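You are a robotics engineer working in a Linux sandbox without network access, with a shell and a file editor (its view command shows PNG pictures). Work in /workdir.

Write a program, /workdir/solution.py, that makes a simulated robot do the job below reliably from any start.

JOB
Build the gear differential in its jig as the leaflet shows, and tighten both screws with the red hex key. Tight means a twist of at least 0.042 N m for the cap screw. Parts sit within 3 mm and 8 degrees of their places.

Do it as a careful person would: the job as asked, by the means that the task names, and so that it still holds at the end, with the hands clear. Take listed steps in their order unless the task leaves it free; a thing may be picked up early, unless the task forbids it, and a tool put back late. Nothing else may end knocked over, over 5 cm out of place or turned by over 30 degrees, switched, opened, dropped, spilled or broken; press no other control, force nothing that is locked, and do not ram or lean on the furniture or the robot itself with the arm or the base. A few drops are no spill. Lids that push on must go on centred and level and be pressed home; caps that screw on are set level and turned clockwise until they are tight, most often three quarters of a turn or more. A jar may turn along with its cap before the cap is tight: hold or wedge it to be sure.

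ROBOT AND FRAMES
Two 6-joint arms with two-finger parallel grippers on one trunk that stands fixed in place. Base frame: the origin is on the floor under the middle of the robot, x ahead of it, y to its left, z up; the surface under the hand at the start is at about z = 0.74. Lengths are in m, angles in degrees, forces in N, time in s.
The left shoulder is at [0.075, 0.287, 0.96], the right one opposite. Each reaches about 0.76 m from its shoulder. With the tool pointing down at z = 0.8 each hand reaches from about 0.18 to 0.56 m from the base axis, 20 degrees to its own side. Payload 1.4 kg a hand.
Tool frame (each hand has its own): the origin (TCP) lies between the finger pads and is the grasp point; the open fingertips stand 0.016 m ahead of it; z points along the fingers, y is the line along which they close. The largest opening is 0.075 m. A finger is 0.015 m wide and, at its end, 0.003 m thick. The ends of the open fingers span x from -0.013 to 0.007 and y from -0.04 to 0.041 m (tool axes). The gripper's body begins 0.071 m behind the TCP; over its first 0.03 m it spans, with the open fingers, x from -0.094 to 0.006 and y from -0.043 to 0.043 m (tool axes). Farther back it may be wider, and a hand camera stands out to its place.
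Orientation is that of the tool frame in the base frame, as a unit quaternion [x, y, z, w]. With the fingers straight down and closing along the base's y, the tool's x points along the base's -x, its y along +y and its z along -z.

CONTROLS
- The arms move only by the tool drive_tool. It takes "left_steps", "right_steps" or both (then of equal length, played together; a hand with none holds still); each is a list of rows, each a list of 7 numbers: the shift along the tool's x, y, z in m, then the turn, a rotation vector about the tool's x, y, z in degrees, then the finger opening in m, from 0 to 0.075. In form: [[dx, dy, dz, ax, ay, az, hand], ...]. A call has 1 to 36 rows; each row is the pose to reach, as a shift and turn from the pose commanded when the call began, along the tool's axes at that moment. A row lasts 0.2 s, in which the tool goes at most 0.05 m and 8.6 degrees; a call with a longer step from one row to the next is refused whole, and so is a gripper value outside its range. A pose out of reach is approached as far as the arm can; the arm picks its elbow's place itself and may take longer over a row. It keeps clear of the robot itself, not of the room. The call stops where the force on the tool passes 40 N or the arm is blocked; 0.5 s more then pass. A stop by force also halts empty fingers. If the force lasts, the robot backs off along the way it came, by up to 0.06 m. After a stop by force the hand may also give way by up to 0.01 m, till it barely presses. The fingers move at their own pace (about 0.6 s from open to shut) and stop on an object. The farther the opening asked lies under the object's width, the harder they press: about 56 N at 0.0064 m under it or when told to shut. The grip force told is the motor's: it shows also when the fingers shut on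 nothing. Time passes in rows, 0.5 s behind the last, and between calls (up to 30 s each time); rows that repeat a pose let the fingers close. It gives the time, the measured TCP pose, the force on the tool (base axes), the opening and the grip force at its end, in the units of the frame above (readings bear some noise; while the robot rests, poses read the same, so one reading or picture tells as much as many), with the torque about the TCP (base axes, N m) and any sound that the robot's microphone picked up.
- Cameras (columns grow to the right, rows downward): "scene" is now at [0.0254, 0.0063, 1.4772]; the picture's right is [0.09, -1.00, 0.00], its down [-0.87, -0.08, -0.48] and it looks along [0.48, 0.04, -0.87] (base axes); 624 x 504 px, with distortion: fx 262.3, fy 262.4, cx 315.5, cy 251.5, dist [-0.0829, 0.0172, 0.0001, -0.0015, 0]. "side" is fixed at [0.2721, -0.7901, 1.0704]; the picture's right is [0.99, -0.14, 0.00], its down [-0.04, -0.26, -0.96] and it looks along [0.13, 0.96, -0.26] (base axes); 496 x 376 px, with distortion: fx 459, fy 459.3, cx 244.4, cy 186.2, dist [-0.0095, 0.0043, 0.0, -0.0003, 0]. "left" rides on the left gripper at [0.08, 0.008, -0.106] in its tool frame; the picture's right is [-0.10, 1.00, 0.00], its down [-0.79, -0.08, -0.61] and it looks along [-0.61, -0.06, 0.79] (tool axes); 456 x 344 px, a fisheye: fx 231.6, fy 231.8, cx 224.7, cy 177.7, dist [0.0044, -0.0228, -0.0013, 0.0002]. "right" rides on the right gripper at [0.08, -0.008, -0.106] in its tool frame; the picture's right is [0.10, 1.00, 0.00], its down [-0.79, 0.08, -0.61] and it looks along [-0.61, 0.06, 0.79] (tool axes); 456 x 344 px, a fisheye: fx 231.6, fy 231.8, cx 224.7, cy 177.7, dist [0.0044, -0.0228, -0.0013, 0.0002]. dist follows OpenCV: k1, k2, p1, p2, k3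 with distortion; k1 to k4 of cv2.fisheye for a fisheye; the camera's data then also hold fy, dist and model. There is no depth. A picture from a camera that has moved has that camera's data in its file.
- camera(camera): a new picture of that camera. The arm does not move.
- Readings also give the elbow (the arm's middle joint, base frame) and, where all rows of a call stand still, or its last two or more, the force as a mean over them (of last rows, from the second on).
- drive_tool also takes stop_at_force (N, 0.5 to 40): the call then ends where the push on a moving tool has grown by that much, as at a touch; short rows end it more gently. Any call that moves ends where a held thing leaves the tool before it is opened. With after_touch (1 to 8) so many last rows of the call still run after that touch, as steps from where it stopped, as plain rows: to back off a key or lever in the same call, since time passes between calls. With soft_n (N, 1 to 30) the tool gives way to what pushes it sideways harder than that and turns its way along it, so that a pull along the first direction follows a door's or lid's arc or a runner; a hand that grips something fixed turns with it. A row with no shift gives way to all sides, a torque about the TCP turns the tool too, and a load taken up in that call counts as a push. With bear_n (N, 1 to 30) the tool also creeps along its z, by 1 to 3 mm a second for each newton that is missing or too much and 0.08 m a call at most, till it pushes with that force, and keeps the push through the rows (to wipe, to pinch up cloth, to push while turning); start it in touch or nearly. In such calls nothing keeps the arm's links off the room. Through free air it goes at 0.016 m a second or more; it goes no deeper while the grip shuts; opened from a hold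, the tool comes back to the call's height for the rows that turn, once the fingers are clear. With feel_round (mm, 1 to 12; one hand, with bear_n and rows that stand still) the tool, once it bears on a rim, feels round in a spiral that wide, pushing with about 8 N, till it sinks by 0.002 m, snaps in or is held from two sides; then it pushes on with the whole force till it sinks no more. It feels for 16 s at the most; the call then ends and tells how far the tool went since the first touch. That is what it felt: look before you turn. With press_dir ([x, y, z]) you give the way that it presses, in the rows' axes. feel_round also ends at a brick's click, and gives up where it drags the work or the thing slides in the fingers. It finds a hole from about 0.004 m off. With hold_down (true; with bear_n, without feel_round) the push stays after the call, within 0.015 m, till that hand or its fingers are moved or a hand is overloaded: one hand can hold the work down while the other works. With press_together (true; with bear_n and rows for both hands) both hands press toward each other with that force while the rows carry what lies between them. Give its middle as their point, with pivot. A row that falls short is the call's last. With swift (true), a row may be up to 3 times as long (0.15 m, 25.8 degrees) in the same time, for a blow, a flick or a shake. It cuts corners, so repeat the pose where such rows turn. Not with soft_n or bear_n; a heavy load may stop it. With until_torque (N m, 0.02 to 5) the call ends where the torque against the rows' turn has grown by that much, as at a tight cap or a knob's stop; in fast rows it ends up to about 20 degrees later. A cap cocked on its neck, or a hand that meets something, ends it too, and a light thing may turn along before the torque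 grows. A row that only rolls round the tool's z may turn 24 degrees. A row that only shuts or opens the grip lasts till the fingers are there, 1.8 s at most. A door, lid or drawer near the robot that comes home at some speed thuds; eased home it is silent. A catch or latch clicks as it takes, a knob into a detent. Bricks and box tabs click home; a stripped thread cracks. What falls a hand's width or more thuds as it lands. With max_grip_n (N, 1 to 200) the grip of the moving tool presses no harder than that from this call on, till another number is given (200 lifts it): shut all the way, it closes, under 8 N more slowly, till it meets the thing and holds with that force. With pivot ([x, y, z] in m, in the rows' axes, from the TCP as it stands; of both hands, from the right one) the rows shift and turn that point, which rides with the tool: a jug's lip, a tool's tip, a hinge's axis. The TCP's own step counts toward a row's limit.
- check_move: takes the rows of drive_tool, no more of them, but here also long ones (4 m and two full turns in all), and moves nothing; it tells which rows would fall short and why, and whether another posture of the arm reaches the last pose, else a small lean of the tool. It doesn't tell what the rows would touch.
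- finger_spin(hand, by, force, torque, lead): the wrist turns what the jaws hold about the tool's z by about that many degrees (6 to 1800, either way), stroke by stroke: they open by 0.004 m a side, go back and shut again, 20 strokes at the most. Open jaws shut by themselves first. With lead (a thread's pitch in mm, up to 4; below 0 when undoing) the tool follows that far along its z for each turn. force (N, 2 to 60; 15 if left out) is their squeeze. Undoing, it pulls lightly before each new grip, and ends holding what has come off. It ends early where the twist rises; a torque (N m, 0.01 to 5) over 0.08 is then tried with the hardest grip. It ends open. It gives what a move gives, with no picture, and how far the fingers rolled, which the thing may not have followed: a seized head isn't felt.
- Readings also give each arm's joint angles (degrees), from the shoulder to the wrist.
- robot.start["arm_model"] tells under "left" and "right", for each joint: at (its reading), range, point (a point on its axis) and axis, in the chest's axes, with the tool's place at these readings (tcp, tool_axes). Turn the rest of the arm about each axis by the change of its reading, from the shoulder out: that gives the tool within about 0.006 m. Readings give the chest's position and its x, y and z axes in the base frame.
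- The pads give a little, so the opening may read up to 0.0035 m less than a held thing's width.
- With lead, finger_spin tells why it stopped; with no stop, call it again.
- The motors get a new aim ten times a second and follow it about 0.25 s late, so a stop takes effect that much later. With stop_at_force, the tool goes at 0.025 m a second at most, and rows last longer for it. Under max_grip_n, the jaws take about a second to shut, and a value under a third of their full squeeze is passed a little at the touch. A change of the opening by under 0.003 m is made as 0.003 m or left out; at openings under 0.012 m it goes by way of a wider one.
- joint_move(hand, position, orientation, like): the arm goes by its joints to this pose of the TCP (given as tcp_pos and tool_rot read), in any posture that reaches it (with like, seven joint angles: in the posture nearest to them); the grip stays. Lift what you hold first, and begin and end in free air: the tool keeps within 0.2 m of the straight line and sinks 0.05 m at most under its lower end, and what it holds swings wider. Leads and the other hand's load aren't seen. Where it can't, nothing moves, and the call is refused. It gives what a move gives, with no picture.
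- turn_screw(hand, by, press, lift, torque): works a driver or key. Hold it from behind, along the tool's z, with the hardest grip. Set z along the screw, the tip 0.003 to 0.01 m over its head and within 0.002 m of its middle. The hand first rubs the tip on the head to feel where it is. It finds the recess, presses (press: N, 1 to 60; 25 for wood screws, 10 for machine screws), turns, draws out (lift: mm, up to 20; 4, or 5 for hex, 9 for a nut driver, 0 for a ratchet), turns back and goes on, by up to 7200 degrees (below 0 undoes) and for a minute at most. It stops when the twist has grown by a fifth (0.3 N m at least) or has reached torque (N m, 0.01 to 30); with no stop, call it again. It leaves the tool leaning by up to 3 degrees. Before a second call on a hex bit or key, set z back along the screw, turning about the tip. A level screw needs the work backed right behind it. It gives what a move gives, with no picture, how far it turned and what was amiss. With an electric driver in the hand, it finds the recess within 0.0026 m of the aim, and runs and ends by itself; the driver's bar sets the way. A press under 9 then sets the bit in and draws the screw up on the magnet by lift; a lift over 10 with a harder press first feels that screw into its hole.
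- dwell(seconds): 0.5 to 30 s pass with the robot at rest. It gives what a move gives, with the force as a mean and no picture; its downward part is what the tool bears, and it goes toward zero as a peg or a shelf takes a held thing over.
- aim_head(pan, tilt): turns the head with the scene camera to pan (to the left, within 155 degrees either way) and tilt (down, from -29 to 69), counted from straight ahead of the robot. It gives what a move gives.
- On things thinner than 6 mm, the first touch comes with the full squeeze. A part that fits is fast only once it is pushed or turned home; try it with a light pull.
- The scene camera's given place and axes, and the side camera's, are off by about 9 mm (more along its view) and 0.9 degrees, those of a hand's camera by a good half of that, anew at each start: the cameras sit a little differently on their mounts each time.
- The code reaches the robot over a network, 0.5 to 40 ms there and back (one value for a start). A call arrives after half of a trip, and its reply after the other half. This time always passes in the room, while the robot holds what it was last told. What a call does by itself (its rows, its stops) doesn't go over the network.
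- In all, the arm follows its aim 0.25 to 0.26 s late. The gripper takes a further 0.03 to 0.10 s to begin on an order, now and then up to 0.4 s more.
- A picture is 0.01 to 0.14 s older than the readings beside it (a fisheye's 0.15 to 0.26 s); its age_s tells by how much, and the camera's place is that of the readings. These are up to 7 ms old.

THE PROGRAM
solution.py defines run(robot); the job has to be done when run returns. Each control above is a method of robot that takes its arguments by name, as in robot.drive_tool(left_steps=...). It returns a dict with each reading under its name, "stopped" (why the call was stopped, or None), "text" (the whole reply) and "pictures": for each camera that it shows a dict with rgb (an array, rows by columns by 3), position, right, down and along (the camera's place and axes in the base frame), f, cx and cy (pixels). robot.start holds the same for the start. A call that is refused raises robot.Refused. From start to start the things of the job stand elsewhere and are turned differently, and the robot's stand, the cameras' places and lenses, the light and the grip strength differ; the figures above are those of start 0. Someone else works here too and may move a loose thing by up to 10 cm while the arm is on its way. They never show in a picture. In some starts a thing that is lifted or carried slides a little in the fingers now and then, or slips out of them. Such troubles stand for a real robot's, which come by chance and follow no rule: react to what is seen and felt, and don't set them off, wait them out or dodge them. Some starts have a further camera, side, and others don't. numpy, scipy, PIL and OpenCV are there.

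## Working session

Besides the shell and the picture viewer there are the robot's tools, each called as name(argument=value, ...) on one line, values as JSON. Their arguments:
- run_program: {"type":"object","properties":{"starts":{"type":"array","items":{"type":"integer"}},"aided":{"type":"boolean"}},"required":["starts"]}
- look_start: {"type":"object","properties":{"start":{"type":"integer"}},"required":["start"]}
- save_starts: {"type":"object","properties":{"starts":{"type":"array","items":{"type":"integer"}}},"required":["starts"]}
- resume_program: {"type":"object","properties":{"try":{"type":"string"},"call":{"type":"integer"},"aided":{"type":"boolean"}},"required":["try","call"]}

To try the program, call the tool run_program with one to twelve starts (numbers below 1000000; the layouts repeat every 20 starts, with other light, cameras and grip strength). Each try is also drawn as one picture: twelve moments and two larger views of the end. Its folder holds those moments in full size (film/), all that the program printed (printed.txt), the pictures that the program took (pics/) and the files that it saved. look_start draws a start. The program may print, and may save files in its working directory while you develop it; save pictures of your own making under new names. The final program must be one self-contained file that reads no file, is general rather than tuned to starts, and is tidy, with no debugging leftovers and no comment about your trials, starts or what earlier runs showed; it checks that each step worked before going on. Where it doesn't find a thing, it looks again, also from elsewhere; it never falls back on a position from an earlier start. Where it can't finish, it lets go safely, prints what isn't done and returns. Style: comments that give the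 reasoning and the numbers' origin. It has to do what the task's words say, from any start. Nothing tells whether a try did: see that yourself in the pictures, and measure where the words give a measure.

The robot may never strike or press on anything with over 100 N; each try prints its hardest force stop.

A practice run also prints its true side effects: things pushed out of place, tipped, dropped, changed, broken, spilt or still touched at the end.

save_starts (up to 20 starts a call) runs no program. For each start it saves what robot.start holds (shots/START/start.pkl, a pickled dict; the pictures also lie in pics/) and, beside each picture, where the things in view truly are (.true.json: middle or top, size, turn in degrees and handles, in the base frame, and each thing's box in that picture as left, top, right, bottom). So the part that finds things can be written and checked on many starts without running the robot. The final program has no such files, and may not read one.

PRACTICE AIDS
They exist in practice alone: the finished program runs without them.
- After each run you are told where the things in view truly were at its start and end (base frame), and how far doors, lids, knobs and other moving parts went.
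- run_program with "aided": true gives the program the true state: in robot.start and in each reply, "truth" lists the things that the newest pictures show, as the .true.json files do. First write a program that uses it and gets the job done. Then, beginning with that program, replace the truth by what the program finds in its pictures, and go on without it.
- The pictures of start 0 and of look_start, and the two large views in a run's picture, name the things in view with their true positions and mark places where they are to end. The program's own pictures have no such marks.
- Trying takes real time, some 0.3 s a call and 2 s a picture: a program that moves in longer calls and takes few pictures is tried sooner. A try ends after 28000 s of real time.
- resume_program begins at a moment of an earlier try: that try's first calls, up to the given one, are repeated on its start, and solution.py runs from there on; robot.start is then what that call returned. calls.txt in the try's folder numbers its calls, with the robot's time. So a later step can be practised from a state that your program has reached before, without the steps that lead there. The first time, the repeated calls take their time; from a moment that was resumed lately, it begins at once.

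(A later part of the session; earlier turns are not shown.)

```bash
cd /workdir && cat src/f_motion.py src/a_base.py
```

```text
# ---------------------------------------------------------------------------- moving

class Trouble(Exception):
    """A step did not work out."""


class TooNear(Trouble):
    """The robot would not go that near its own body."""


class Spoilt(Trouble):
    """Trying the step again is of no use."""


def between(A, B, f):
    return nudge(A, gap(B, A) * f)


def lifted(T, by):
    """T moved by a vector, or straight up by a number."""
    return frame(T[:3, 3] + (by * Z if np.isscalar(by) else by), T[:3, :3])


def turned(T, point, angle):
    """T turned about the vertical through a point."""
    return frame(point, rz(angle)) @ frame(-point) @ T


def heading(T):
    return math.atan2(T[1, 0], T[0, 0])


class Hand(Arm):
    """Drives one arm against its friction.

    A joint stays put until its command is about BAND ahead, then follows that far behind. So the command leads
    each joint by its band while it is to move, and returns to the joint afterwards.
    """

    BAND = np.array([0.3, 1.9, 0.85, 1.1, 0.9, 0.7]) * RAD
    STIFFNESS = np.array([80, 80, 80, 10, 10, 10])  # N m per radian, from pressing on the table
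    SCATTER = np.array([0.06, 0.25, 0.4, 0.15, 0.1, 0.1]) * RAD  # of a small step, as the joint breaks free

    def __init__(self, robot, name):
        super().__init__(robot.start, name)
        self.robot, self.world = robot, None
        # How it holds a part, whether that needs a second look, its last picture of that part, and by how many
        # pixels the next one may differ from that.
        self.hold, self.unsure, self.seen, self.alarm = None, False, None, 0
        self.aim, self.exact, self.jaws = self.chain.fk(self.q), False, min(self.opening, 0.075)
        # Friction differs from arm to arm, so these are learnt as it moves, for either way round: the lead
        # while gliding, and the lead that breaks a joint free in a short or a long kick.
        self.band = np.array([self.BAND * 0.85] * 2)
        self.stiction = np.array([[self.BAND * 1.35] * 2, [self.BAND * [1.5, 0.9, 1, 1, 1, 1]] * 2])

    def call(self, control, **arguments):
        try:
            reply = getattr(self.robot, control)(**arguments)
        except self.robot.Refused as refusal:
            raise Trouble(str(refusal))
        self.world.read(reply)
        return reply

    def resync(self):
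        """Makes the commanded pose known again, after a stop or a control that chose its own way. Free air only."""
        for rise in (0, 0.004, 0.01):
            T = lifted(self.chain.fk(self.q), rise)
            try:
                self.call("joint_move", hand=self.name, position=T[:3, 3].tolist(), like=self.chain.reading(self.q),
                          orientation=Rotation.from_matrix(T[:3, :3]).as_quat().tolist())
                self.aim, self.exact = T, True
                return
            except Trouble:
                continue

    def play(self, commands):
        """Runs rows through these commanded joints. Returns the last reply."""
        poses = [self.aim]
        for q in commands:
            T, last = self.chain.fk(np.clip(q, self.chain.lo + 0.003, self.chain.hi - 0.003)), poses[-1]
            step = gap(T, last)
            n = math.ceil(max(norm(step[:3]) / 0.048, norm(step[3:]) / (8.3 * RAD), 1e-9))
            poses += [between(last, T, (i + 1) / n) for i in range(n)]
        for first in range(0, len(poses) - 1, 36):
            part = [inv(poses[first]) @ T for T in poses[first + 1:first + 37]]
            rows = [[*D[:3, 3], *(rotvec(D) / RAD), self.jaws] for D in part]
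            reply = self.call("drive_tool", **{self.name + "_steps": np.array(rows).tolist()})
            if reply["stopped"] or "out of reach" in reply["text"]:
                self.aim, self.exact = self.chain.fk(self.q), False
                kind = TooNear if "robot's body" in reply["text"] else Trouble
                raise kind(reply["stopped"] or f"the {self.name} arm fell short")
        self.aim = poses[-1]
        return reply

    def lead(self, q, force, tip):
        """How far the command must lie beyond the joints q to exert `force` at the point `tip` of the tool."""
        T, pts, axes = self.chain.links(q)
        return np.cross(axes, apply(T, tip) - pts) @ force / self.STIFFNESS

    def follow(self, poses):
        """The joints for a row of true poses."""
        path = [self.joints_for(T, 1.5 * RAD) for T in poses]
        if any(q is None for q in path):
            raise Trouble(f"the {self.name} arm can't reach there")

    def line(self, goal):
        """True poses along the straight line from here to `goal`."""
        start = self.tool()
        step = gap(goal, start)
        n = math.ceil(max(norm(step[:3]) / 0.008, norm(step[3:]) / (4 * RAD), 1e-9))
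        return [between(start, goal, (i + 1) / n) for i in range(n)]

    def paced(self, path, pace):
        """The joint path from the present pose, cut into rows of `pace` metres that start and end gently."""
        path = np.array([self.q] + list(path))
        poses = [self.chain.fk(q) for q in path]
        steps = np.array([gap(b, a) for a, b in zip(poses, poses[1:])])
        # A nearly stretched arm begins to swing if its elbow is hurried, so the elbow's way counts for more there.
        elbow = 0.2 * np.abs(np.diff(path[:, 2])) / np.sin((path[1:, 2] - self.chain.crank).clip(0.1, math.pi / 2))
        length = np.max([norm(steps[:, :3], axis=1), 0.3 * norm(steps[:, 3:], axis=1), elbow], 0)
        length = np.r_[0, np.cumsum(length + 1e-9)]
        n = math.ceil(length[-1] / pace)
        speed = np.minimum(1, np.minimum(np.arange(1, n + 3), np.arange(n + 2, 0, -1)) / 2.5) if n > 1 else np.ones(1)
        marks = np.r_[0, np.cumsum(speed)] / speed.sum() * length[-1]
        return np.array([np.interp(marks, length, column) for column in path.T]).T

    def led(self, path):
        """The commands that take the joints along a path (after its first point) in spite of their friction."""
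        way = np.clip(np.diff(path, axis=0) / (0.04 * RAD), -1, 1)
        return path[1:] + way * np.where(way > 0, self.band[1], self.band[0])

    def glide(self, path, pace=0.03, free=True):
        """Follows a joint path and comes to rest, so that a picture taken next is a still one."""
        path = self.paced(path, pace)
        commands = list(self.led(path))
        reply = self.play(commands + commands[-1:] * 2 + [path[-1]])
        if self.exact and free:
            last = path[-1] - path[max(0, len(path) - 5)]
            which = (last > 0).astype(int), range(6)
            clear = (np.abs(last) > 0.5 * RAD) & (last * (path[-1] - path[-2]) > 0.03 * RAD * np.abs(last))
            self.band[which] += 0.5 * np.clip((path[-1] - self.q) * np.sign(last), -0.8 * RAD, 0.8 * RAD) * clear
            self.band = np.clip(self.band, 0.3 * self.BAND, 1.8 * self.BAND)
        if (np.abs(self.q - path[-1]) > self.BAND + 1.2 * RAD).any():
            print("glide off", self.name, (self.q - path[-1]) / RAD, reply["stopped"], reply["text"][:200].split("left_tcp")[0])  #dev
        return reply

    def slide(self, goal, pace=0.02, free=True):
        return self.glide(self.follow(self.line(goal)), pace, free)

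    def withdraw(self, goal):
        """Slides toward `goal` as far as the arm can."""
        poses = list(itertools.takewhile(lambda T: self.joints_for(T, 1.5 * RAD) is not None, self.line(goal)))
        if poses:
            self.glide(self.follow(poses), 0.01, False)

    def inch(self, step):
        """Turns joints by small amounts, each with a short kick that barely breaks it free."""
        before, long = self.q, (np.abs(step) > 0.7 * RAD) | (np.arange(6) == 0)
        which, gain = (long.astype(int), (step > 0).astype(int), range(6)), np.where(long, 1.0, 0.5)
        kick, rows = np.sign(step) * self.stiction[which] + step / gain, np.where(long, 3, 1)
        self.play([before + np.where(rows > i, kick, step) for i in range(rows[step != 0].max() + 2)])
        short = np.abs(step) - np.sign(step) * (self.q - before)
        self.stiction[which] += 0.5 * np.clip(short / gain, -0.4 * RAD, 0.4 * RAD)
        self.stiction = np.clip(self.stiction, 0.5 * self.BAND, 2.4 * self.BAND)

    def settle(self, goal, point, allow, tries=8):
        """Brings the tool to the true pose `goal` within `allow` (shift at `point`, turn; base axes).

        Each round uses only the joints whose gain outweighs their scatter. Returns whether it got there.
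        """
        for _ in range(tries):
            T = self.tool()
            tip = apply(inv(goal), point)
            error = np.r_[point - apply(T, tip), gap(goal, T)[3:]] / allow
            if np.abs(error).max() < 1 or _ == tries - 1: print("  settle", _, (error * allow * SC).round(2))  #dev
            if np.abs(error).max() < 1:
                return True
            J = self.chain.jacobian(self.q)
            J[:3] += np.cross(J[3:].T, apply(T, tip) - T[:3, 3]).T
            J, best = J / allow[:, None], (3 * norm(error) ** 2, None)
            for choice in range(1, 64):
                used = np.array([choice >> j & 1 for j in range(6)], bool)
                step = np.zeros(6)
                step[used] = np.linalg.solve(J[:, used].T @ J[:, used] + np.eye(used.sum()) * (0.2 / RAD) ** 2, J[:, used].T @ error)
                cost = 3 * norm(error - J @ step) ** 2 + ((J * self.SCATTER)[:, used] ** 2).sum()
                if cost < best[0]:
                    best = cost, step
            if best[0] > 2.7 * norm(error) ** 2:
                print("  settle gives up", _, (error * allow * SC).round(2))  #dev
                break
            self.inch(best[1])
        return False

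    def downward(self, point):
        """How a point that rides on the tool moves as the shoulder joint alone turns by a radian."""
        _, pts, axes = self.chain.links(self.q)
        return np.cross(axes[1], point - pts[1])

    def touch_down(self, point, depth, force, wait=0):
        """Lowers a point on the tool by `depth` and bears on with `force`, for `wait` more rows.

        Joints that start together break free at different moments, which sends the tool a millimetre astray.
        The shoulder alone keeps to its arc.
        """
        q, tip = self.q, apply(inv(self.tool()), point)
        step = np.eye(6)[1] * (self.band[1, 1] - depth / self.downward(point)[2])
        self.play([q + step + self.lead(q, -push * Z, tip) for push in [force / 3] + [force] * (1 + wait)])

    def stir(self, point, push, force):
        """Bears down on a point of the tool with `force`, while a sideways `push` goes round and round it."""
        q, tip = self.q, apply(inv(self.tool()), point)
        pushes = [push * rz(a * RAD) @ X for a in range(0, 541, 45)] + [0, 0]
        self.play([q + self.lead(q, side - force * Z, tip) for side in pushes])

    def press_round(self, T, point, start, end, force):
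        """Turns the tool round the vertical through a point on it, bearing down there.

        The angles count from the pose T. Whatever the tool is now off that way is made up for as it goes.
        """
        share = np.linspace(0, 1, 2 + int(abs(end - start) / (6.7 * RAD)))
        path, tip = self.follow(turned(T, point, start + (end - start) * f) for f in share), apply(inv(T), point)
        path += np.outer(1 - share, self.q - path[0])
        commands = [command + self.lead(q, -force * Z, tip) for q, command in zip(path[1:], self.led(path))]
        self.play(commands + commands[-1:])

    def grip(self, opening, force=200, wait=5):
        self.jaws = opening
        return self.call("drive_tool", **{self.name + "_steps": [[0, 0, 0, 0, 0, 0, opening]] * wait}, max_grip_n=force)
import collections
import copy
import itertools
import math

import numpy as np
import cv2
from scipy.ndimage import gaussian_filter
from scipy.spatial.transform import Rotation

RAD = math.pi / 180
X, Y, Z = np.eye(3)
norm = np.linalg.norm


def unit(v):
    v = np.asarray(v, float)
    return v / (norm(v, axis=-1, keepdims=True) + 1e-12)


def rot(v):
    """Rotation matrix of a rotation vector in radians."""
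    return cv2.Rodrigues(np.asarray(v, float))[0]


def rotvec(R):
    return Rotation.from_matrix(R[:3, :3]).as_rotvec()


def frame(p=(0, 0, 0), R=None):
    T = np.eye(4)
    T[:3, 3] = p
    if R is not None:
        T[:3, :3] = R
    return T


def inv(T):
    return frame(-T[:3, :3].T @ T[:3, 3], T[:3, :3].T)


def apply(T, pts):
    return np.asarray(pts, float) @ T[:3, :3].T + T[:3, 3]


def rx(a):
    c, s = math.cos(a), math.sin(a)
    return np.array([[1, 0, 0], [0, c, -s], [0, s, c]])


def ry(a):
    c, s = math.cos(a), math.sin(a)
    return np.array([[c, 0, s], [0, 1, 0], [-s, 0, c]])


def rz(a):
    c, s = math.cos(a), math.sin(a)
    return np.array([[c, -s, 0], [s, c, 0], [0, 0, 1]])


def wrap(a, period=2 * math.pi):
    return (a + period / 2) % period - period / 2


def nudge(T, d):
    """T shifted by d[:3] and turned about its own origin by d[3:], in the outer axes."""
    return frame(T[:3, 3] + d[:3], rot(d[3:6]) @ T[:3, :3])


def gap(A, B):
    """The d for which nudge(B, d) is A."""
    return np.r_[A[:3, 3] - B[:3, 3], rotvec(A[:3, :3] @ B[:3, :3].T)]


class Chain:
    """Kinematics of one arm, with the link lengths taken from the robot's arm model.

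    Joint vectors are in radians and mirrored for the left arm, so both arms share one set of
    formulas: azimuth, shoulder, elbow, wrist pitch, wrist swing (0 is straight) and roll.
    """

    def __init__(self, start, hand):
        m = start["arm_model"][hand]
        P, A = np.array(m["point"]), np.array(m["axis"])
        self.sign = np.array([1, 1, 1, 1, 1, 1] if A[0][2] > 0 else [-1, 1, 1, 1, -1, -1], float)
        self.base = np.array([P[0][0], P[0][1], P[1][2]]) + np.round(start["chest position"], 3)
        wrist = P[5] + A[5] * np.linalg.lstsq(np.c_[A[5], -A[6]], P[6] - P[5], rcond=None)[0][0]
        self.l = np.round([norm((P[1] - P[0])[:2]), norm(P[3] - P[1]), norm(P[4] - P[3]), norm(wrist - P[4])], 4)
        self.tip = np.array(m["tool_axes"]) @ (np.array(m["tcp"]) - wrist)
        fore = P[4] - P[3]
        self.crank = (m["at"][1] + m["at"][3]) * RAD - math.atan2(norm(fore[:2]), fore[2])
        ends = np.array([self.joints(e) for e in np.array(m["range"]).T])
        self.lo, self.hi = ends.min(0), ends.max(0)
        # Swung farther inward, the forearm would meet the trunk.
        (self.hi if hand == "right" else self.lo)[0] = -math.copysign(75 * RAD, self.base[1])

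    def joints(self, reading):
        q = np.array(reading, float)[[0, 1, 3, 4, 5, 6]]
        q[4] -= 90
        return q * self.sign * RAD

    def reading(self, q):
        q = q / self.sign / RAD
        return [q[0], q[1], 0.0, q[2], q[3], q[4] + 90, q[5]]

    def links(self, q):
        """The tool's frame, and a point on and the direction of each joint's axis."""
        R1 = rz(q[0])
        out, side = R1[:, 0], R1[:, 1]
        pts = [self.base, self.base + self.l[0] * out]
        for length, a in zip(self.l[1:], (q[1], q[1] + q[2] - self.crank, q[1] + q[2] + q[3])):
            pts.append(pts[-1] + length * (math.sin(a) * out + math.cos(a) * Z))
        R4 = R1 @ ry(q[1] + q[2] + q[3])
        R = R4 @ rx(q[4]) @ rz(q[5])
        return (frame(pts[4] + R @ self.tip, R), np.array(pts + [pts[4]]),
                np.array([Z, side, side, side, R4[:, 0], R[:, 2]]))

    def fk(self, q):
        return self.links(q)[0]

    def jacobian(self, q):
        T, pts, axes = self.links(q)
        return np.vstack([np.cross(axes, T[:3, 3] - pts).T, axes.T])

    def ik(self, T):
        """Elbow-up joints for the tool frame T (limits unchecked), or None beyond the arm's length."""
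        R = T[:3, :3]
        w = T[:3, 3] - R @ self.tip - self.base
        az = math.atan2(w[1], w[0])
        S = rz(-az) @ R
        swing = -math.asin(max(-1, min(1, S[1, 2])))
        pitch = math.atan2(S[0, 2], S[2, 2]) % (2 * math.pi)
        roll = math.atan2(S[1, 0], S[1, 1])
        u = math.hypot(w[0], w[1]) - self.l[0] - self.l[3] * math.sin(pitch)
        v = w[2] - self.l[3] * math.cos(pitch)
        a, b = self.l[1:3]
        c = (u * u + v * v - a * a - b * b) / (2 * a * b)
        if abs(c) >= 1:
            return None
        bend = math.acos(c)
        q2 = math.atan2(u, v) - math.atan2(b * math.sin(bend), a + b * c)
        q3 = bend + self.crank
        return np.array([az, q2, q3, pitch - q2 - q3, swing, roll])
```

```bash
cd /workdir; for s in 140 141 143 144 146 147 148 149 152 154 155 159; do echo "== $s $(grep -m1 'plan key' runs/039_start$s/out.txt | cut -c1-140)"; grep -m1 "^strokes" runs/039_start$s/out.txt; grep "CHECKPOINT" runs/039_start$s/out.txt | awk '{printf "%s ", $(NF-6)}'; echo; done
```

```text
== 140 plan key right 3.75 [ 17.  22. 113.  41. -10. -77.] [ 17.  21. 111.  44. -10. -77.] 0.029 bend 99 97 lean 10 [ 0.  0. -4.] to [ 398. -229.  
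strokes [180. 180. 180. 180. 180. 180.] [np.float64(3.8), np.float64(4.5)] False
62.2 175.8 236.1 374.5 433.4 513.6 595.4 670.9 782.3 1602.2 2163.8 2195.9 2280.7 2346.7 
== 141 plan key right 3.79 [ 13.  24. 110.  44. -13. -80.] [ 13.  23. 109.  47. -13. -80.] 0.029 bend 97 95 lean 10 [ 0.  0. -4.] to [ 397. -222.  
strokes [180. 180. 180. 180. 180. 180.] [np.float64(3.8), np.float64(4.5)] False
60.1 158.4 236.9 377.0 436.5 515.4 589.4 671.8 1139.7 1833.9 2237.7 2269.9 2348.4 2431.4 
== 143 plan key right 3.76 [  7.  28. 104.  49. -10. -79.] [  7.  28. 103.  51. -10. -79.] 0.029 bend 90 89 lean 10 [ 0.  0. -4.] to [ 420. -271.  
strokes [180. 180. 180. 180. 180. 180.] [np.float64(3.8), np.float64(4.5)] False
60.6 172.2 240.5 446.1 524.5 602.0 684.0 754.4 840.9 1309.0 1704.4 1734.1 1797.4 1907.5 
== 144 plan key right 9.99 [-10.  56.  63.  60. -52. -85.] [-10.  56.  61.  63. -52. -85.] 0.045 bend 49 47 lean 50 [ 0.  0. -4.] to [ 536. -293.  
strokes [120. 120. 120. 120.  60. 120.] [np.float64(10.0)] True
63.4 246.7 333.3 415.6 487.1 572.7 739.7 824.3 916.4 1928.7 
== 146 plan key left 9.48 [-39.  61.  63.   2.  32.  23.] [-39.  60.  63.   3.  32.  23.] 0.045 bend 49 49 lean 60 [ 0. -0. -4.] to [ 520. -149.  7
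strokes [120. 120. 120. 120. 120. 120.] [np.float64(9.7), np.float64(9.5)] True
153.2 332.4 390.9 480.1 550.1 636.8 779.0 893.5 1178.5 
== 147 plan key right 3.78 [ 10.  31. 100.  48. -12. -79.] [ 10.  30.  98.  51. -13. -79.] 0.029 bend 86 85 lean 10 [ 0.  0. -4.] to [ 437. -245.  
strokes [180. 180. 180. 180. 180. 180.] [np.float64(3.8), np.float64(4.5)] False
60.4 199.6 283.9 373.0 445.2 523.4 596.2 722.9 913.7 1395.9 1819.5 1846.8 1905.6 2005.3 
== 148 plan key left 8.51 [-37.  64.  56.  16.  46.  37.] [-37.  63.  55.  18.  46.  37.] 0.029 bend 42 41 lean 60 [ 0.  0. -4.] to [ 498. -136.  7
strokes [120. 120. 120. 120. 120. 120.] [np.float64(8.5), np.float64(8.9)] False
58.2 163.3 221.2 305.7 366.9 733.4 891.8 990.0 1082.8 
== 149 plan key left 8.78 [-35.  67.  51.  14.  40.  32.] [-35.  67.  50.  17.  40.  31.] 0.029 bend 38 36 lean 60 [ 0.  0. -4.] to [ 515. -138.  7
strokes [120. 120. 120. 120. 120. 120.] [np.float64(8.8), np.float64(9.3)] False
58.4 157.4 232.3 361.8 423.3 496.9 627.7 712.9 800.0 1758.6 
== 152 plan key right 3.76 [-8. 38. 89. 55.  9. 83.] [-8. 37. 87. 58.  9. 83.] 0.029 bend 75 73 lean 10 [ 0.  0. -4.] to [ 464. -340.  758.] tilt 0
strokes [180. 180. 180. 180. 180. 180.] [np.float64(3.8), np.float64(4.5)] False
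61.3 161.2 231.3 379.8 447.3 518.0 596.8 1003.4 1278.0 1710.0 2113.8 2142.4 2215.5 2322.7 
== 154 plan key right 6.86 [ 13.  20. 128. -12.  -7.  -9.] [ 13.  18. 128. -10.  -7.  -9.] 0.029 bend 114 114 lean 45 [ 0.  0. -4.] to [ 456. -185.
strokes [120. 120. 120. 120. 120. 120.] [np.float64(6.9), np.float64(7.6)] False
58.4 167.2 223.8 292.4 351.4 432.9 567.6 659.9 742.1 1954.3 2490.4 2527.0 2612.8 2697.2 
== 155 plan key right 3.47 [ -4.  26. 108.  44.   1.  86.] [ -4.  25. 106.  47.   1.  86.] 0.029 bend 94 93 lean 5 [ 0.  0. -4.] to [ 426. -285.  7
strokes [180. 180. 180. 180. 180. 180.] [np.float64(3.5), np.float64(4.2)] False
58.0 1417.0 1488.7 1568.9 1633.7 1704.9 1772.2 1885.9 1963.4 2388.2 
== 159 plan key right 5.07 [ 19.  19. 118.  33. -21. -74.] [ 19.  17. 116.  36. -21. -73.] 0.029 bend 104 102 lean 20 [ 0.  0. -4.] to [ 383. -178.
strokes [120. 180. 120. 180. 120. 180.] [np.float64(5.1), np.float64(5.8)] False
58.5 175.6 237.2 328.1 392.6 466.9 552.0 667.9 795.0 1317.1 1721.9 1759.0 1835.2 
```

```bash
cd /workdir && sed -n 1,400p src/j_handle.py | grep -n "def \|^class \|^[A-Z_]* =" ; grep -n "def \|^class " src/g_cell.py src/k_fit.py src/e_world.py src/d_view.py | cut -c1-150; grep -n -i "key" src/i_stock.py | cut -c1-220
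```

```text
5:class Hold:
13:    def __init__(self, height, width, past, sway=0, lying=90, force=200, turns=range(0, 360, 15), flip=False, span=0):
19:    def grip(self, turn, lean, depth=1.0, side=0.0):
24:    def tilt(self, R):
28:    def has(self, opening):
33:HOLDS = {"case": Hold(31, 54, 8, 8), "lower sun": Hold(32, 28, 4.5, 0, 72),
38:TWISTED_KEY = Hold(86, 13.2, 20, -9, turns=(-15, 15, 165, 195), span=29)  # it turns freely in its holder
39:FALLEN_KEY = Hold(86, 54.5, 5, -9, turns=(90, 270))  # lying flat, only the ends of its handle are free
40:SHANK = Hold(6, 3.4, 4, -9, 45, flip=True)  # a screw that stands on its head is let go aslant, so that it topples
41:CREPT = 1.3  # pixels by which the key's handle has to shift in a picture; changing light shifts it by up to 0.8
42:HANDLE = Shape([box("red", 77, 95.4, 57.3, 16)], 6)  # the key's handle with a margin round it
45:VARIANTS = ((1, 0, 0), (0.6, 0, 0.8), (0.6, -3, 1.1), (0.6, 3, 1.1), (0.3, 0, 1.7), (0.3, -3.5, 2), (0.3, 3.5, 2))
46:SHAKY = 24 * RAD  # with its elbow bent by less, the arm does not come to rest after a small step
47:LEANS = [*range(-130, -50, 10), *range(-50, 51, 5), *range(60, 131, 10)]
53:def hold_for(thing):
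59:def backed(T, by):
65:def likelier(view, old, new, scene):
79:def sliding(thing, tool, point):
86:def slid(view, thing, tool, scene):
101:def crept(view, earlier, key, hand):
116:    def redness(picture, at):
138:class Handler(Stock):
141:    def __init__(self, robot):
145:    def strain(self, hand, T, *more):
156:    def crowding(self, hand, T, fingers, name):
162:    def plan(self, thing, hold, uses):
182:        def taking(hand, T):
207:    def placing(self, places, rise, shunned):
214:        def uses(hand, grip):
224:    def free_spots(self, name):
240:    def resting(self, thing, hold, most=4):
244:        def rest(spot, roll, pitch, grip):
248:        def ways(hand, grip):
256:        def uses(hand, grip):
266:    def confirm(self, hand, thing):
271:    def take(self, thing, plan):
314:    def watch(self, hand, measure=False, view=None):
334:    def observe(self, hand, point, doubt=1):
355:    def show(self, hand, point):
364:        def free(T):
377:    def let_go(self, hand, T, cov, rise=0.04):
393:    def set_down(self, hand, T):
397:        def goal(up):
src/g_cell.py:17:def pointing(p, roll=0.0, pitch=0.0, side=0.0):
src/g_cell.py:22:def bearing(origin, point):
src/g_cell.py:27:def apart(a, b, far=0.04):
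src/g_cell.py:39:def mean(scores):
src/g_cell.py:43:def lowest(thing):
src/g_cell.py:47:class Cell:
src/g_cell.py:50:    def __init__(self, robot):
src/g_cell.py:58:    def other(self, hand):
src/g_cell.py:61:    def picture(self, hand):
src/g_cell.py:72:    def steady(self, hand, view, firm):
src/g_cell.py:82:    def look(self, hand, *wanted):
src/g_cell.py:120:    def limbs(self, hand, q):
src/g_cell.py:125:    def room(self, hand, q, fingers=None, load=None, skip=(), far=0.04):
src/g_cell.py:149:    def load(self, hand):
src/g_cell.py:153:    def raised(self, hand, q, height):
src/g_cell.py:160:    def route(self, hand, goal):
src/g_cell.py:171:        def spare(corners, least):
src/g_cell.py:197:    def travel(self, hand, goal, must=True):
src/g_cell.py:208:    def park(self, hand):
src/g_cell.py:213:    def behold(self, hand, point, course, slope, distance, *wanted, across=0.0):
src/k_fit.py:5:class Fit:
src/k_fit.py:13:    def __init__(self, base, at, folds, heights, drop=0, twist=0, push=0):
src/k_fit.py:36:class Fitter(Handler):
src/k_fit.py:39:    def __init__(self, robot):
src/k_fit.py:43:    def seat(self, name, fold=0):
src/k_fit.py:49:    def headroom(self, name):
src/k_fit.py:56:    def unsettle(self, turn=0.8):
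src/k_fit.py:61:    def hover(self, hand, goal, foot, allow, height):
src/k_fit.py:70:    def enter(self, hand, name, fold, height, floor):
src/k_fit.py:76:        def goal(up):
src/k_fit.py:81:        def over():
src/k_fit.py:109:    def insert(self, hand, name, fold):
src/k_fit.py:136:    def appraise(self, thing, views, doubt=1):
src/k_fit.py:152:    def sits(self, thing):
src/k_fit.py:161:    def inspect(self, hand, name):
src/k_fit.py:184:    def hunt(self, name):
src/k_fit.py:201:    def fetch(self, name):
src/k_fit.py:209:        def plans(thing):
src/k_fit.py:218:        def prospect(thing):
src/k_fit.py:242:    def put_in(self, name):
src/e_world.py:5:class Arm:
src/e_world.py:16:    def __init__(self, start, name):
src/e_world.py:23:    def read(self, reply):
src/e_world.py:36:    def bend(self, q, fix):
src/e_world.py:41:    def stand(self, fix):
src/e_world.py:44:    def tool(self, q=None, fix=None):
src/e_world.py:48:    def eye(self, fix=None):
src/e_world.py:52:    def joints_for(self, T, margin=3 * RAD):
src/e_world.py:62:    def leverage(self, about, camera=False):
src/e_world.py:64:        def pose(fix):
src/e_world.py:70:    def body(self, T=None, fingers=None):
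src/e_world.py:76:class World:
src/e_world.py:83:    def __init__(self, arms, names):
src/e_world.py:92:    def put(self, thing, cov, arm=None):
src/e_world.py:102:    def loosen(self, thing, cov):
src/e_world.py:106:    def forget(self, name):
src/e_world.py:110:    def held(self, arm):
src/e_world.py:113:    def shake(self, arm, size=1.0):
src/e_world.py:118:    def state(self):
src/e_world.py:121:    def restore(self, state):
src/e_world.py:128:    def read(self, reply):
src/e_world.py:143:    def carry(self):
src/e_world.py:147:    def correct(self, A, S, found, left):
src/e_world.py:162:    def leverage(self, thing, about):
src/e_world.py:174:    def scene(self, arm):
src/e_world.py:178:    def orient(self, arm, view, marks):
src/e_world.py:191:    def measure(self, arm, view, thing, need):
src/d_view.py:5:class View:
src/d_view.py:8:    def __init__(self, pic):
src/d_view.py:21:    def bend(self, a):
src/d_view.py:30:    def project(self, pts):
src/d_view.py:35:    def rays(self, px):
src/d_view.py:42:    def on_plane(self, px, z):
src/d_view.py:46:    def usable(self, px):
src/d_view.py:51:    def balance(self):
src/d_view.py:62:    def smooth(self, blur):
src/d_view.py:67:    def sample(self, px, blur=0.6):
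src/d_view.py:73:class Edges:
src/d_view.py:76:    def __init__(self, view, thing, others=(), most=400):
src/d_view.py:102:    def motion(self, about):
src/d_view.py:106:    def response(self, px, blur):
src/d_view.py:113:    def measure(self, reach):
src/d_view.py:131:def solve(J, r, w, info, pull, width):
src/d_view.py:141:def search(sets, motions, cov, rounds=5, count=400):
src/d_view.py:163:def spread(mm, degrees):
src/d_view.py:167:def agreement(sets):
src/d_view.py:177:def locate_camera(view, marks, others, cov):
src/d_view.py:199:def fit_thing(thing, views, others, cov, reaches=(None, 3, 2, 2), extra=None):
51:            board = max(MARKS[1:], key=lambda name: side * self.things[name].T[1, 3])
72:            for name, (merit, thing, cov) in zip(wanted, sorted(found, key=lambda fit: -fit[1].T[2, 2])):
91:        return min(self.hands, key=lambda hand: norm(hand.chain.base - point))
100:            hand = min(self.hands, key=lambda h: abs(wrap(bearing(h.chain.base, point) - course, 360)))
136:                views += sorted(older, key=lambda view: norm(view.T[:3, 3] - point))[:2]
```

```bash
cd /workdir && sed -n 1,206p src/j_handle.py; sed -n 266,376p src/j_handle.py
```

```text
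# ---------------------------------------------------------------------------- taking parts

class Hold:
    """A way to hold a part: the point between the pads (mm along its axis), the width there, and how far the
    fingertips reach past that point; the squeeze, and the closing directions that work (degrees).

    Let go on the table within `sway` degrees of upright the part rights itself (below 0: it can't stand); it lies
    at a tilt of `lying`. A part that the closing jaws turn square is `span` wide before.
    """

    def __init__(self, height, width, past, sway=0, lying=90, force=200, turns=range(0, 360, 15), flip=False, span=0):
        self.point, self.width, self.past, self.span = height * MM * Z, width * MM, past * MM, max(span, width) * MM
        self.sway, self.lying, self.force, self.turns = sway, lying, force, turns
        self.upright = rx(math.pi) if flip else np.eye(3)
        self.eased = max(self.width + 0.006, 0.014)  # the opening that lets go; under 12 mm the jaws swing wider

    def grip(self, turn, lean, depth=1.0, side=0.0):
        """The tool in the part's frame; `depth` scales the reach past the point, `side` (mm) moves it off the middle."""
        R = self.upright @ pointing([0, 0, 0], turn, lean)[:3, :3]
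        return frame(self.point, R) @ frame([side * MM, 0, depth * self.past - 0.016])

    def tilt(self, R):
        """By how many degrees a part turned by R is off upright."""
        return math.acos(np.clip(R[2, :3] @ self.upright[:, 2], -1, 1)) / RAD

    def has(self, opening):
        """Whether the jaws' reading fits this part; the pads give by up to 2 mm."""
        return -0.003 < opening - self.width < 0.0015


HOLDS = {"case": Hold(31, 54, 8, 8), "lower sun": Hold(32, 28, 4.5, 0, 72),
         "cross": Hold(4.7, 27.8, 2.2, 25, turns=range(0, 360, 90)), "upper sun": Hold(9, 8, 8, 15, 108, flip=True),
         "gasket": Hold(0.75, 54.2, 2.5, 25, force=6), "ring": Hold(16.5, 19.4, 5, 20),
         "first screw": Hold(16, 6.6, 3, 0, 84), "second screw": Hold(16, 6.6, 3, 0, 84),
         "key": Hold(86, 13.2, 20, -9, turns=(0, 180)), "bearing": Hold(4.5, 31.8, 3.5, 25), "cup": Hold(12, 16, 6, 15)}
TWISTED_KEY = Hold(86, 13.2, 20, -9, turns=(-15, 15, 165, 195), span=29)  # it turns freely in its holder
FALLEN_KEY = Hold(86, 54.5, 5, -9, turns=(90, 270))  # lying flat, only the ends of its handle are free
SHANK = Hold(6, 3.4, 4, -9, 45, flip=True)  # a screw that stands on its head is let go aslant, so that it topples
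CREPT = 1.3  # pixels by which the key's handle has to shift in a picture; changing light shifts it by up to 0.8
HANDLE = Shape([box("red", 77, 95.4, 57.3, 16)], 6)  # the key's handle with a margin round it

# Where the full hold has no room, shallower ones and ones by a fingertip's corner may do: depth, side and cost.
VARIANTS = ((1, 0, 0), (0.6, 0, 0.8), (0.6, -3, 1.1), (0.6, 3, 1.1), (0.3, 0, 1.7), (0.3, -3.5, 2), (0.3, 3.5, 2))
SHAKY = 24 * RAD  # with its elbow bent by less, the arm does not come to rest after a small step
LEANS = [*range(-130, -50, 10), *range(-50, 51, 5), *range(60, 131, 10)]

# `grip` is the tool in the part's frame, `opening` the jaws' on the way there, `place` where the part is to go.
Plan = collections.namedtuple("Plan", "cost hand hold grip opening place")


def hold_for(thing):
    if thing.name == "key" and thing.T[2, 2] < 0.7:
        return FALLEN_KEY
    return SHANK if thing.name in SCREWS and thing.T[2, 2] < -0.7 else HOLDS[thing.name]


def backed(T, by):
    """The tool's pose T drawn back half upward and half along itself, square to the closing line."""
    way = Z - T[:3, 2]
    return lifted(T, by * unit(way - (way @ T[:3, 1]) * T[:3, 1]))


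def likelier(view, old, new, scene):
    """Whether a picture's colours side with a thing's new pose wherever the old one would look different."""
    px = view.project(np.concatenate([apply(t.T, t.shape.skin) for t in (old, new)]))
    px = np.stack(np.meshgrid(*np.linspace(px.min(0), px.max(0), 70).T), -1).reshape(-1, 2)
    px, rest = px[view.usable(px)], [t for t in scene if t.name != old.name]
    a, b = (trace([t] + rest, view.T[:3, 3], view.rays(px))[1] for t in (old, new))
    differ = norm(a - b, axis=1) > 60
    if differ.sum() < 40:
        return False
    seen = view.sample(px[differ])
    likelier.last = differ.sum(), (norm(seen - b[differ], axis=1) < norm(seen - a[differ], axis=1)).mean()  #dev
    return (norm(seen - b[differ], axis=1) < norm(seen - a[differ], axis=1)).mean() > 0.55


def sliding(thing, tool, point):
    """The covariance of a thing's pose if it may have slid between the pads and turned about its `point` there."""
    axes = np.kron(np.eye(2), tool[:3, :3])
    axes[:3, 3:] = np.cross(tool[:3, :3].T, thing.centre() - apply(thing.T, point)).T
    return axes @ spread([1.5, 0.2, 2], [0.4, 4, 0.4]) @ axes.T


def slid(view, thing, tool, scene):
    """The pose and its covariance if a picture shows that a thing has slid between the pads, else None."""
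    axes, before = np.kron(np.eye(2), tool[:3, :3]), agreement([Edges(view, thing, scene)])
    for size in (1, 2.5) if before < 0.3 else (1,):
        trial = thing.at(thing.T)
        slip = axes @ spread([1.5 * size, 0.3, 2 * size], [1, 5 * size, 1]) @ axes.T + spread([0, 0, 2 * size], 0)
        after, cov = fit_thing(trial, [view], scene, slip)
        likelier.last = None  #dev
        sure = after > max(0.35, before + 0.15) and likelier(view, thing, trial, scene)
        if after > before + 0.1 or before < 0.3: print("   watch %.2f %.2f" % (before, after), (gap(trial.T, thing.T) * SC).round(1), likelier.last, "SLIP" * bool(sure))  #dev
        if sure:
            return trial.T, cov
    return None


def crept(view, earlier, key, hand):
    """The key's pose and its covariance if it has slid between the pads since an earlier picture, else None.

    Little but the plain handle shows, so the two pictures' redness is matched there, not its edges.
    """
    px = np.stack(np.indices(view.free.shape)[::-1], -1)[::2, ::2].reshape(-1, 2).astype(float)
    px, tool, pivot = px[view.usable(px)], hand.tool(), apply(key.T, hand.hold.point)
    rays = view.rays(px)
    depth, _, which = trace([Thing("handle", HANDLE, key.T), hand.body()[0]], view.T[:3, 3], rays)
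    px, pts = px[which == 0], (view.T[:3, 3] + depth[:, None] * rays)[which == 0]
    if len(px) < 30:
        return None
    ways = np.broadcast_arrays(tool[:3, 0], tool[:3, 2], np.cross(tool[:3, 1], pts - pivot))
    flow = np.stack([view.project(pts + 1e-5 * way) - px for way in ways], -1) / 1e-5

    def redness(picture, at):
        red, green, _ = picture.sample(at[None], 1.2)[0].T
        return ((red - green) / (red + green + 20)).clip(0.1, 0.45)

    d, before, info = np.zeros(3), redness(earlier, px), np.diag(np.array([2 * MM, 2 * MM, 4 * RAD]) ** -2)
    for _ in range(12):
        at = px + flow @ d
        slope = np.stack([redness(view, at + step) - redness(view, at - step) for step in 0.5 * np.eye(2)], -1)
        J, r = np.einsum("ni,nij->nj", slope, flow), before - redness(view, at)
        w = 1 / (1 + (r / 0.04) ** 2) / 0.03 ** 2
        d += np.linalg.solve(J.T @ (J * w[:, None]) + info, J.T @ (w * r) - info @ d)
    if np.mean((flow @ d) ** 2) > 0.6 ** 2: print("   crept %.2f" % np.mean((flow @ d) ** 2) ** 0.5, (d * [1e3, 1e3, 57.3]).round(1), len(px))  #dev
    pixels = math.sqrt(np.mean((flow @ d) ** 2))
    if pixels < hand.alarm:
        return None
    # Before a reddish background the match is off by up to 4 pixels: a smaller shift only calls for a second
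    # look, and each call makes the next one harder.
    d, hand.alarm = d * (pixels > 4.5), min(1.35 * hand.alarm, 4.5)
    T = frame(pivot + tool[:3, :3] @ [d[0], 0, d[1]], rot(d[2] * tool[:3, 1])) @ frame(-pivot) @ key.T
    return T, sliding(key, tool, hand.hold.point) * 0.4 ** 2


class Handler(Stock):
    """Plans grips, picks parts up with them, and puts them down."""

    def __init__(self, robot):
        super().__init__(robot)
        self.homes, self.tried = {}, []

    def strain(self, hand, T, *more):
        """How awkward a working pose is for the arm, from 0; infinite if it or one of `more` is out of reach."""
        q = hand.joints_for(T, 5 * RAD)
        others = [hand.joints_for(pose, 4 * RAD) for pose in more] if q is not None else [None]
        if any(other is None for other in others):
            return math.inf
        spare = np.minimum(q - hand.chain.lo, hand.chain.hi - q)
        spare[0], spare[2] = spare[0] + 10 * RAD, min(joints[2] for joints in [q] + others) - hand.chain.crank - 18 * RAD
        shaky = (max(0, SHAKY + 6 * RAD - q[2] + hand.chain.crank) / (4 * RAD)) ** 2
        return np.maximum(0, 1 - spare / (25 * RAD)) ** 2 @ [1, 1, 1.3, 1, 1, 1] + 0.1 * abs(q[5]) + 0.3 * abs(q[4]) + shaky

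    def crowding(self, hand, T, fingers, name):
        """How close a working pose comes to other things than the named one, from 0 to 2.3; infinite if it touches."""
        q = hand.joints_for(T, 2 * RAD)
        room = -1 if q is None else self.room(hand, q, fingers, None, (name, "left", "right"), far=0.009)
        return 1.5 * (math.exp(-room / 0.0025) + math.exp(-room / 0.0007)) if room > 0.0003 else math.inf

    def plan(self, thing, hold, uses):
        """The cheapest Plan for taking a thing with a hold, or None.

        `uses(hand, grip)` lists what the job can do with a grip, each as its cost and the thing's pose at its place.
        Reach is quickly checked and room slowly, so room is checked in the order of the other costs.
        """
        options, best, least = [], None, 2.0
        for hand, lean, turn in itertools.product(self.hands, LEANS, hold.turns):
            grip = hold.grip(turn, lean)
            T = thing.T @ grip
            if T[2, 2] < -0.4 and abs(T[2, 1]) < 0.62:
                cost = self.strain(hand, T, backed(T, 0.05), lifted(T, 0.04)) + abs(lean) / 25 + 2 * (1 + T[2, 2])
                # A way that was tried before has failed, so one at least 25 degrees from it is preferred.
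                cost += sum(1.5 for who, R in self.tried if who is hand and (R * T[:3, :3]).sum() > 2.8)
                options += [(cost + more + variant[2], hand, (turn, lean, *variant[:2]), place)
                            for more, place in (uses(hand, grip) if cost < math.inf else ()) for variant in VARIANTS]
        openings = {min(0.075, max(0.014, hold.span + gap)): cost for gap, cost in ((0.016, 0), (0.009, 0.3))}
        swept = {opening: finger_shape(hold.width, opening) for opening in [*openings, hold.eased]}
        loose, takes, leaves = finger_shape(hold.span + 0.003), {}, {}

        def taking(hand, T):
            fingers, palm, _ = hand.body(T, loose)
            if apart(fingers, thing, 0.002) > 0.0001 and apart(palm, thing, 0.005) > 0.004:
                for opening, cost in openings.items():
                    cost += self.crowding(hand, T, swept[opening], thing.name)
                    if cost < math.inf and self.crowding(hand, backed(T, 0.016), swept[opening], thing.name) < math.inf:
                        yield cost, opening

        for cost, hand, way, place in sorted(options, key=lambda option: option[0]):
            if best and cost + 0.6 * least > best.cost:
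                break
            grip = hold.grip(*way)
            if (hand, way) not in takes:
                takes[hand, way] = min(taking(hand, thing.T @ grip), default=(math.inf, None))
            tight, opening = takes[hand, way]
            if opening:
                key = hand, *(place @ grip).round(4).ravel()
                if key not in leaves:
                    leaves[key] = self.crowding(hand, place @ grip, swept[hold.eased], thing.name)
                tight += leaves[key]
                least = min(least, tight)
                if cost + tight < (best.cost if best else math.inf):
                    best = Plan(cost + tight, hand, hold, grip, opening, place)
        return best

    def confirm(self, hand, thing):
        score = self.look(hand, thing).scores[thing.name]
        if score is not None and score < 0.13:
            raise Trouble(f"the {thing.name} is no longer where it was")

    def take(self, thing, plan):
        """Picks a thing up and lifts it clear of whatever it stood in."""
        _, hand, hold, grip, opening, _ = plan
        dev_plan(thing, plan)  #dev
        allow, near = np.r_[0.7 * MM, 0.7 * MM, 1.0 * MM, [1.5 * RAD] * 3], min(hold.past, 0.01) + 0.014
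        self.park(self.other(hand))
        hand.jaws, hand.hold, hand.alarm = opening, hold, CREPT
        self.tried.append((hand, (thing.T @ grip)[:3, :3]))
        self.travel(hand, backed(thing.T @ grip, 0.045))
        self.confirm(hand, thing)
        hand.slide(backed(thing.T @ grip, near))
        self.confirm(hand, thing)
        hand.settle(backed(thing.T @ grip, near), thing.centre(), allow * [2, 2, 4, 1, 1, 1], 3)
        hand.slide(backed(thing.T @ grip, 0.002), 0.008)
        for _ in range(2):
            self.look(hand, thing)
            hand.settle(thing.T @ grip, apply(thing.T, hold.point), allow)
        if thing.name in SCREWS and abs(thing.T[2, 2]) < 0.7:
            # Fingertips a millimetre too high would squeeze a lying screw out downward, so they go down to the table.
            hand.touch_down(thing.centre(), lowest(hand.body()[0]) - lowest(thing), 1)
        hand.grip(0, hold.force)
        print("gripped", hand.opening, (gap(hand.tool(), thing.T @ grip) * SC).round(1))  #dev
        self.homes[thing.name], self.sightings[thing.name] = thing.T.copy(), []
        for board in MARKS[1:]:
            self.world.loosen(self.things[board], spread([0.2, 0.2, 0], [0, 0, 0.1]))
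        if not hold.has(hand.opening):
            hand.grip(opening)
            self.world.loosen(thing, spread(1.5, 3))
            raise Trouble(f"the grip on the {thing.name} failed")

        # The pads centre the part and square it; a round one keeps its turn about its own axis.
        held = inv(hand.tool()) @ thing.T
        point, axis, square = apply(held, hold.point), held[:3, 2], len(hold.turns) <= 4
        turn = np.cross(held[:3, :3] @ (grip[:3, 1].round() if square else grip[:3, 1]), Y)
        turn -= (turn @ axis) * axis * (not square)
        thing.T = hand.tool() @ frame(point * [1, 0, 1], rot(turn)) @ frame(-point) @ held
        axes = np.kron(np.eye(2), hand.tool()[:3, :3])
        self.world.put(thing, axes @ spread([0.4, 0.5, 0.4], [1.5, 1, 1.5]) @ axes.T, hand)
        hand.seen = self.look(hand, *[thing] * (thing.name != "key"))
        hand.withdraw(lifted(hand.tool(), 0.048 if thing.name == "key" else 0.035))
        self.watch(hand, True)
        print("in hand", hand.opening, (gap(inv(hand.tool()) @ thing.T @ grip, np.eye(4)) * SC).round(1))  #dev

    def watch(self, hand, measure=False, view=None):
        """Checks in a picture, by default a new one, that the held part has not slid in the fingers.

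        The hand's camera always sees the part from the same side, so its errors would add up from picture to
        picture; the part is measured anew only where it has plainly moved, or if that is asked for. Of the key
        it sees only the handle, which tells too little of the tip.
        """
        thing = self.world.held(hand)
        if not hand.hold.has(hand.opening):
            raise Trouble(f"the {thing.name} has slipped out")
        view = view or self.look(hand)
        view.T, key = hand.tool() @ hand.eye(), thing.name == "key"
        moved = crept(view, hand.seen, thing, hand) if key else slid(view, thing, hand.tool(), self.world.scene(hand))
        if moved:
            thing.T, hand.unsure = moved[0], True
            self.world.put(thing, moved[1] + spread(0.2, 0.5), hand)
        elif measure and not key:
            self.world.measure(hand, view, thing, PRESENT)
        view.cache, hand.seen = {}, view

    def observe(self, hand, point, doubt=1):
        """Has the other hand look at the held part near `point`; the holding hand's camera can't tell its distance."""
        thing, other = self.world.held(hand), self.other(hand)
        self.watch(hand)
        if thing.name == "key":
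            cov = sliding(thing, hand.tool(), hand.hold.point)
        else:
            ray, cov = unit(thing.centre() - (hand.tool() @ hand.eye())[:3, 3]), spread(0.4, [1, 1, 0.5])
            cov[:3, :3] += np.outer(ray, ray) * (2 * MM) ** 2
        before = self.world.grips[thing.name][1]  #dev
        # Hands get closest side by side, so the part is viewed near the picture's edge.
        for course, slope in ((0, 20), (25, 35), (-25, 35)):
            self.world.loosen(thing, cov * doubt ** 2)
            views = self.behold(other, point, course, slope, 0.26, thing, across=-math.copysign(0.9, other.chain.base[1]))
            if views and (views[0].scores[thing.name] or 0) > 0.35:
                break
        self.watch(hand, True)
        print("   observed", (gap(thing.T, hand.tool() @ before) * SC).round(1), "at point", ((apply(thing.T @ inv(hand.tool() @ before), point) - point) * 1e3).round(1))  #dev
        self.park(other)
        hand.unsure = False

    def show(self, hand, point):
        """Like `observe`, but first turns a slender part about `point` so that it is seen along the closing line.

        Both its sliding and the holding camera's blind direction lie square to that line.
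        """
        if self.world.held(hand).name not in SCREWS + ("key",):
            return self.observe(hand, point)
        start, best = lifted(hand.tool(), 0.012), math.copysign(20 * RAD, -hand.chain.base[1])

        def free(T):
            q = hand.joints_for(T, 4 * RAD)
            return q is not None and q[2] - hand.chain.crank > SHAKY and self.room(hand, q, None, self.load(hand), far=0.005) > 0.003

        turn = wrap(best - math.atan2(-start[0, 1], start[1, 1]), math.pi)
        ways = [[hand.tool(), *itertools.takewhile(free, (turned(start, point, angle * f) for f in np.linspace(0, 1, 19)))]
                for angle in (turn, turn - math.copysign(math.pi, turn))]
        way = max(ways, key=lambda way: round(abs(way[-1][:3, 1] @ rz(best) @ Y), 1))
        print("   show", round(turn / RAD), [len(w) for w in ways], len(way))  #dev
        hand.glide(hand.follow(way))
        self.observe(hand, point + 0.012 * Z + 0.03 * Z * (self.world.held(hand).name == "key"))
        hand.glide(hand.follow(way[::-1]))
```

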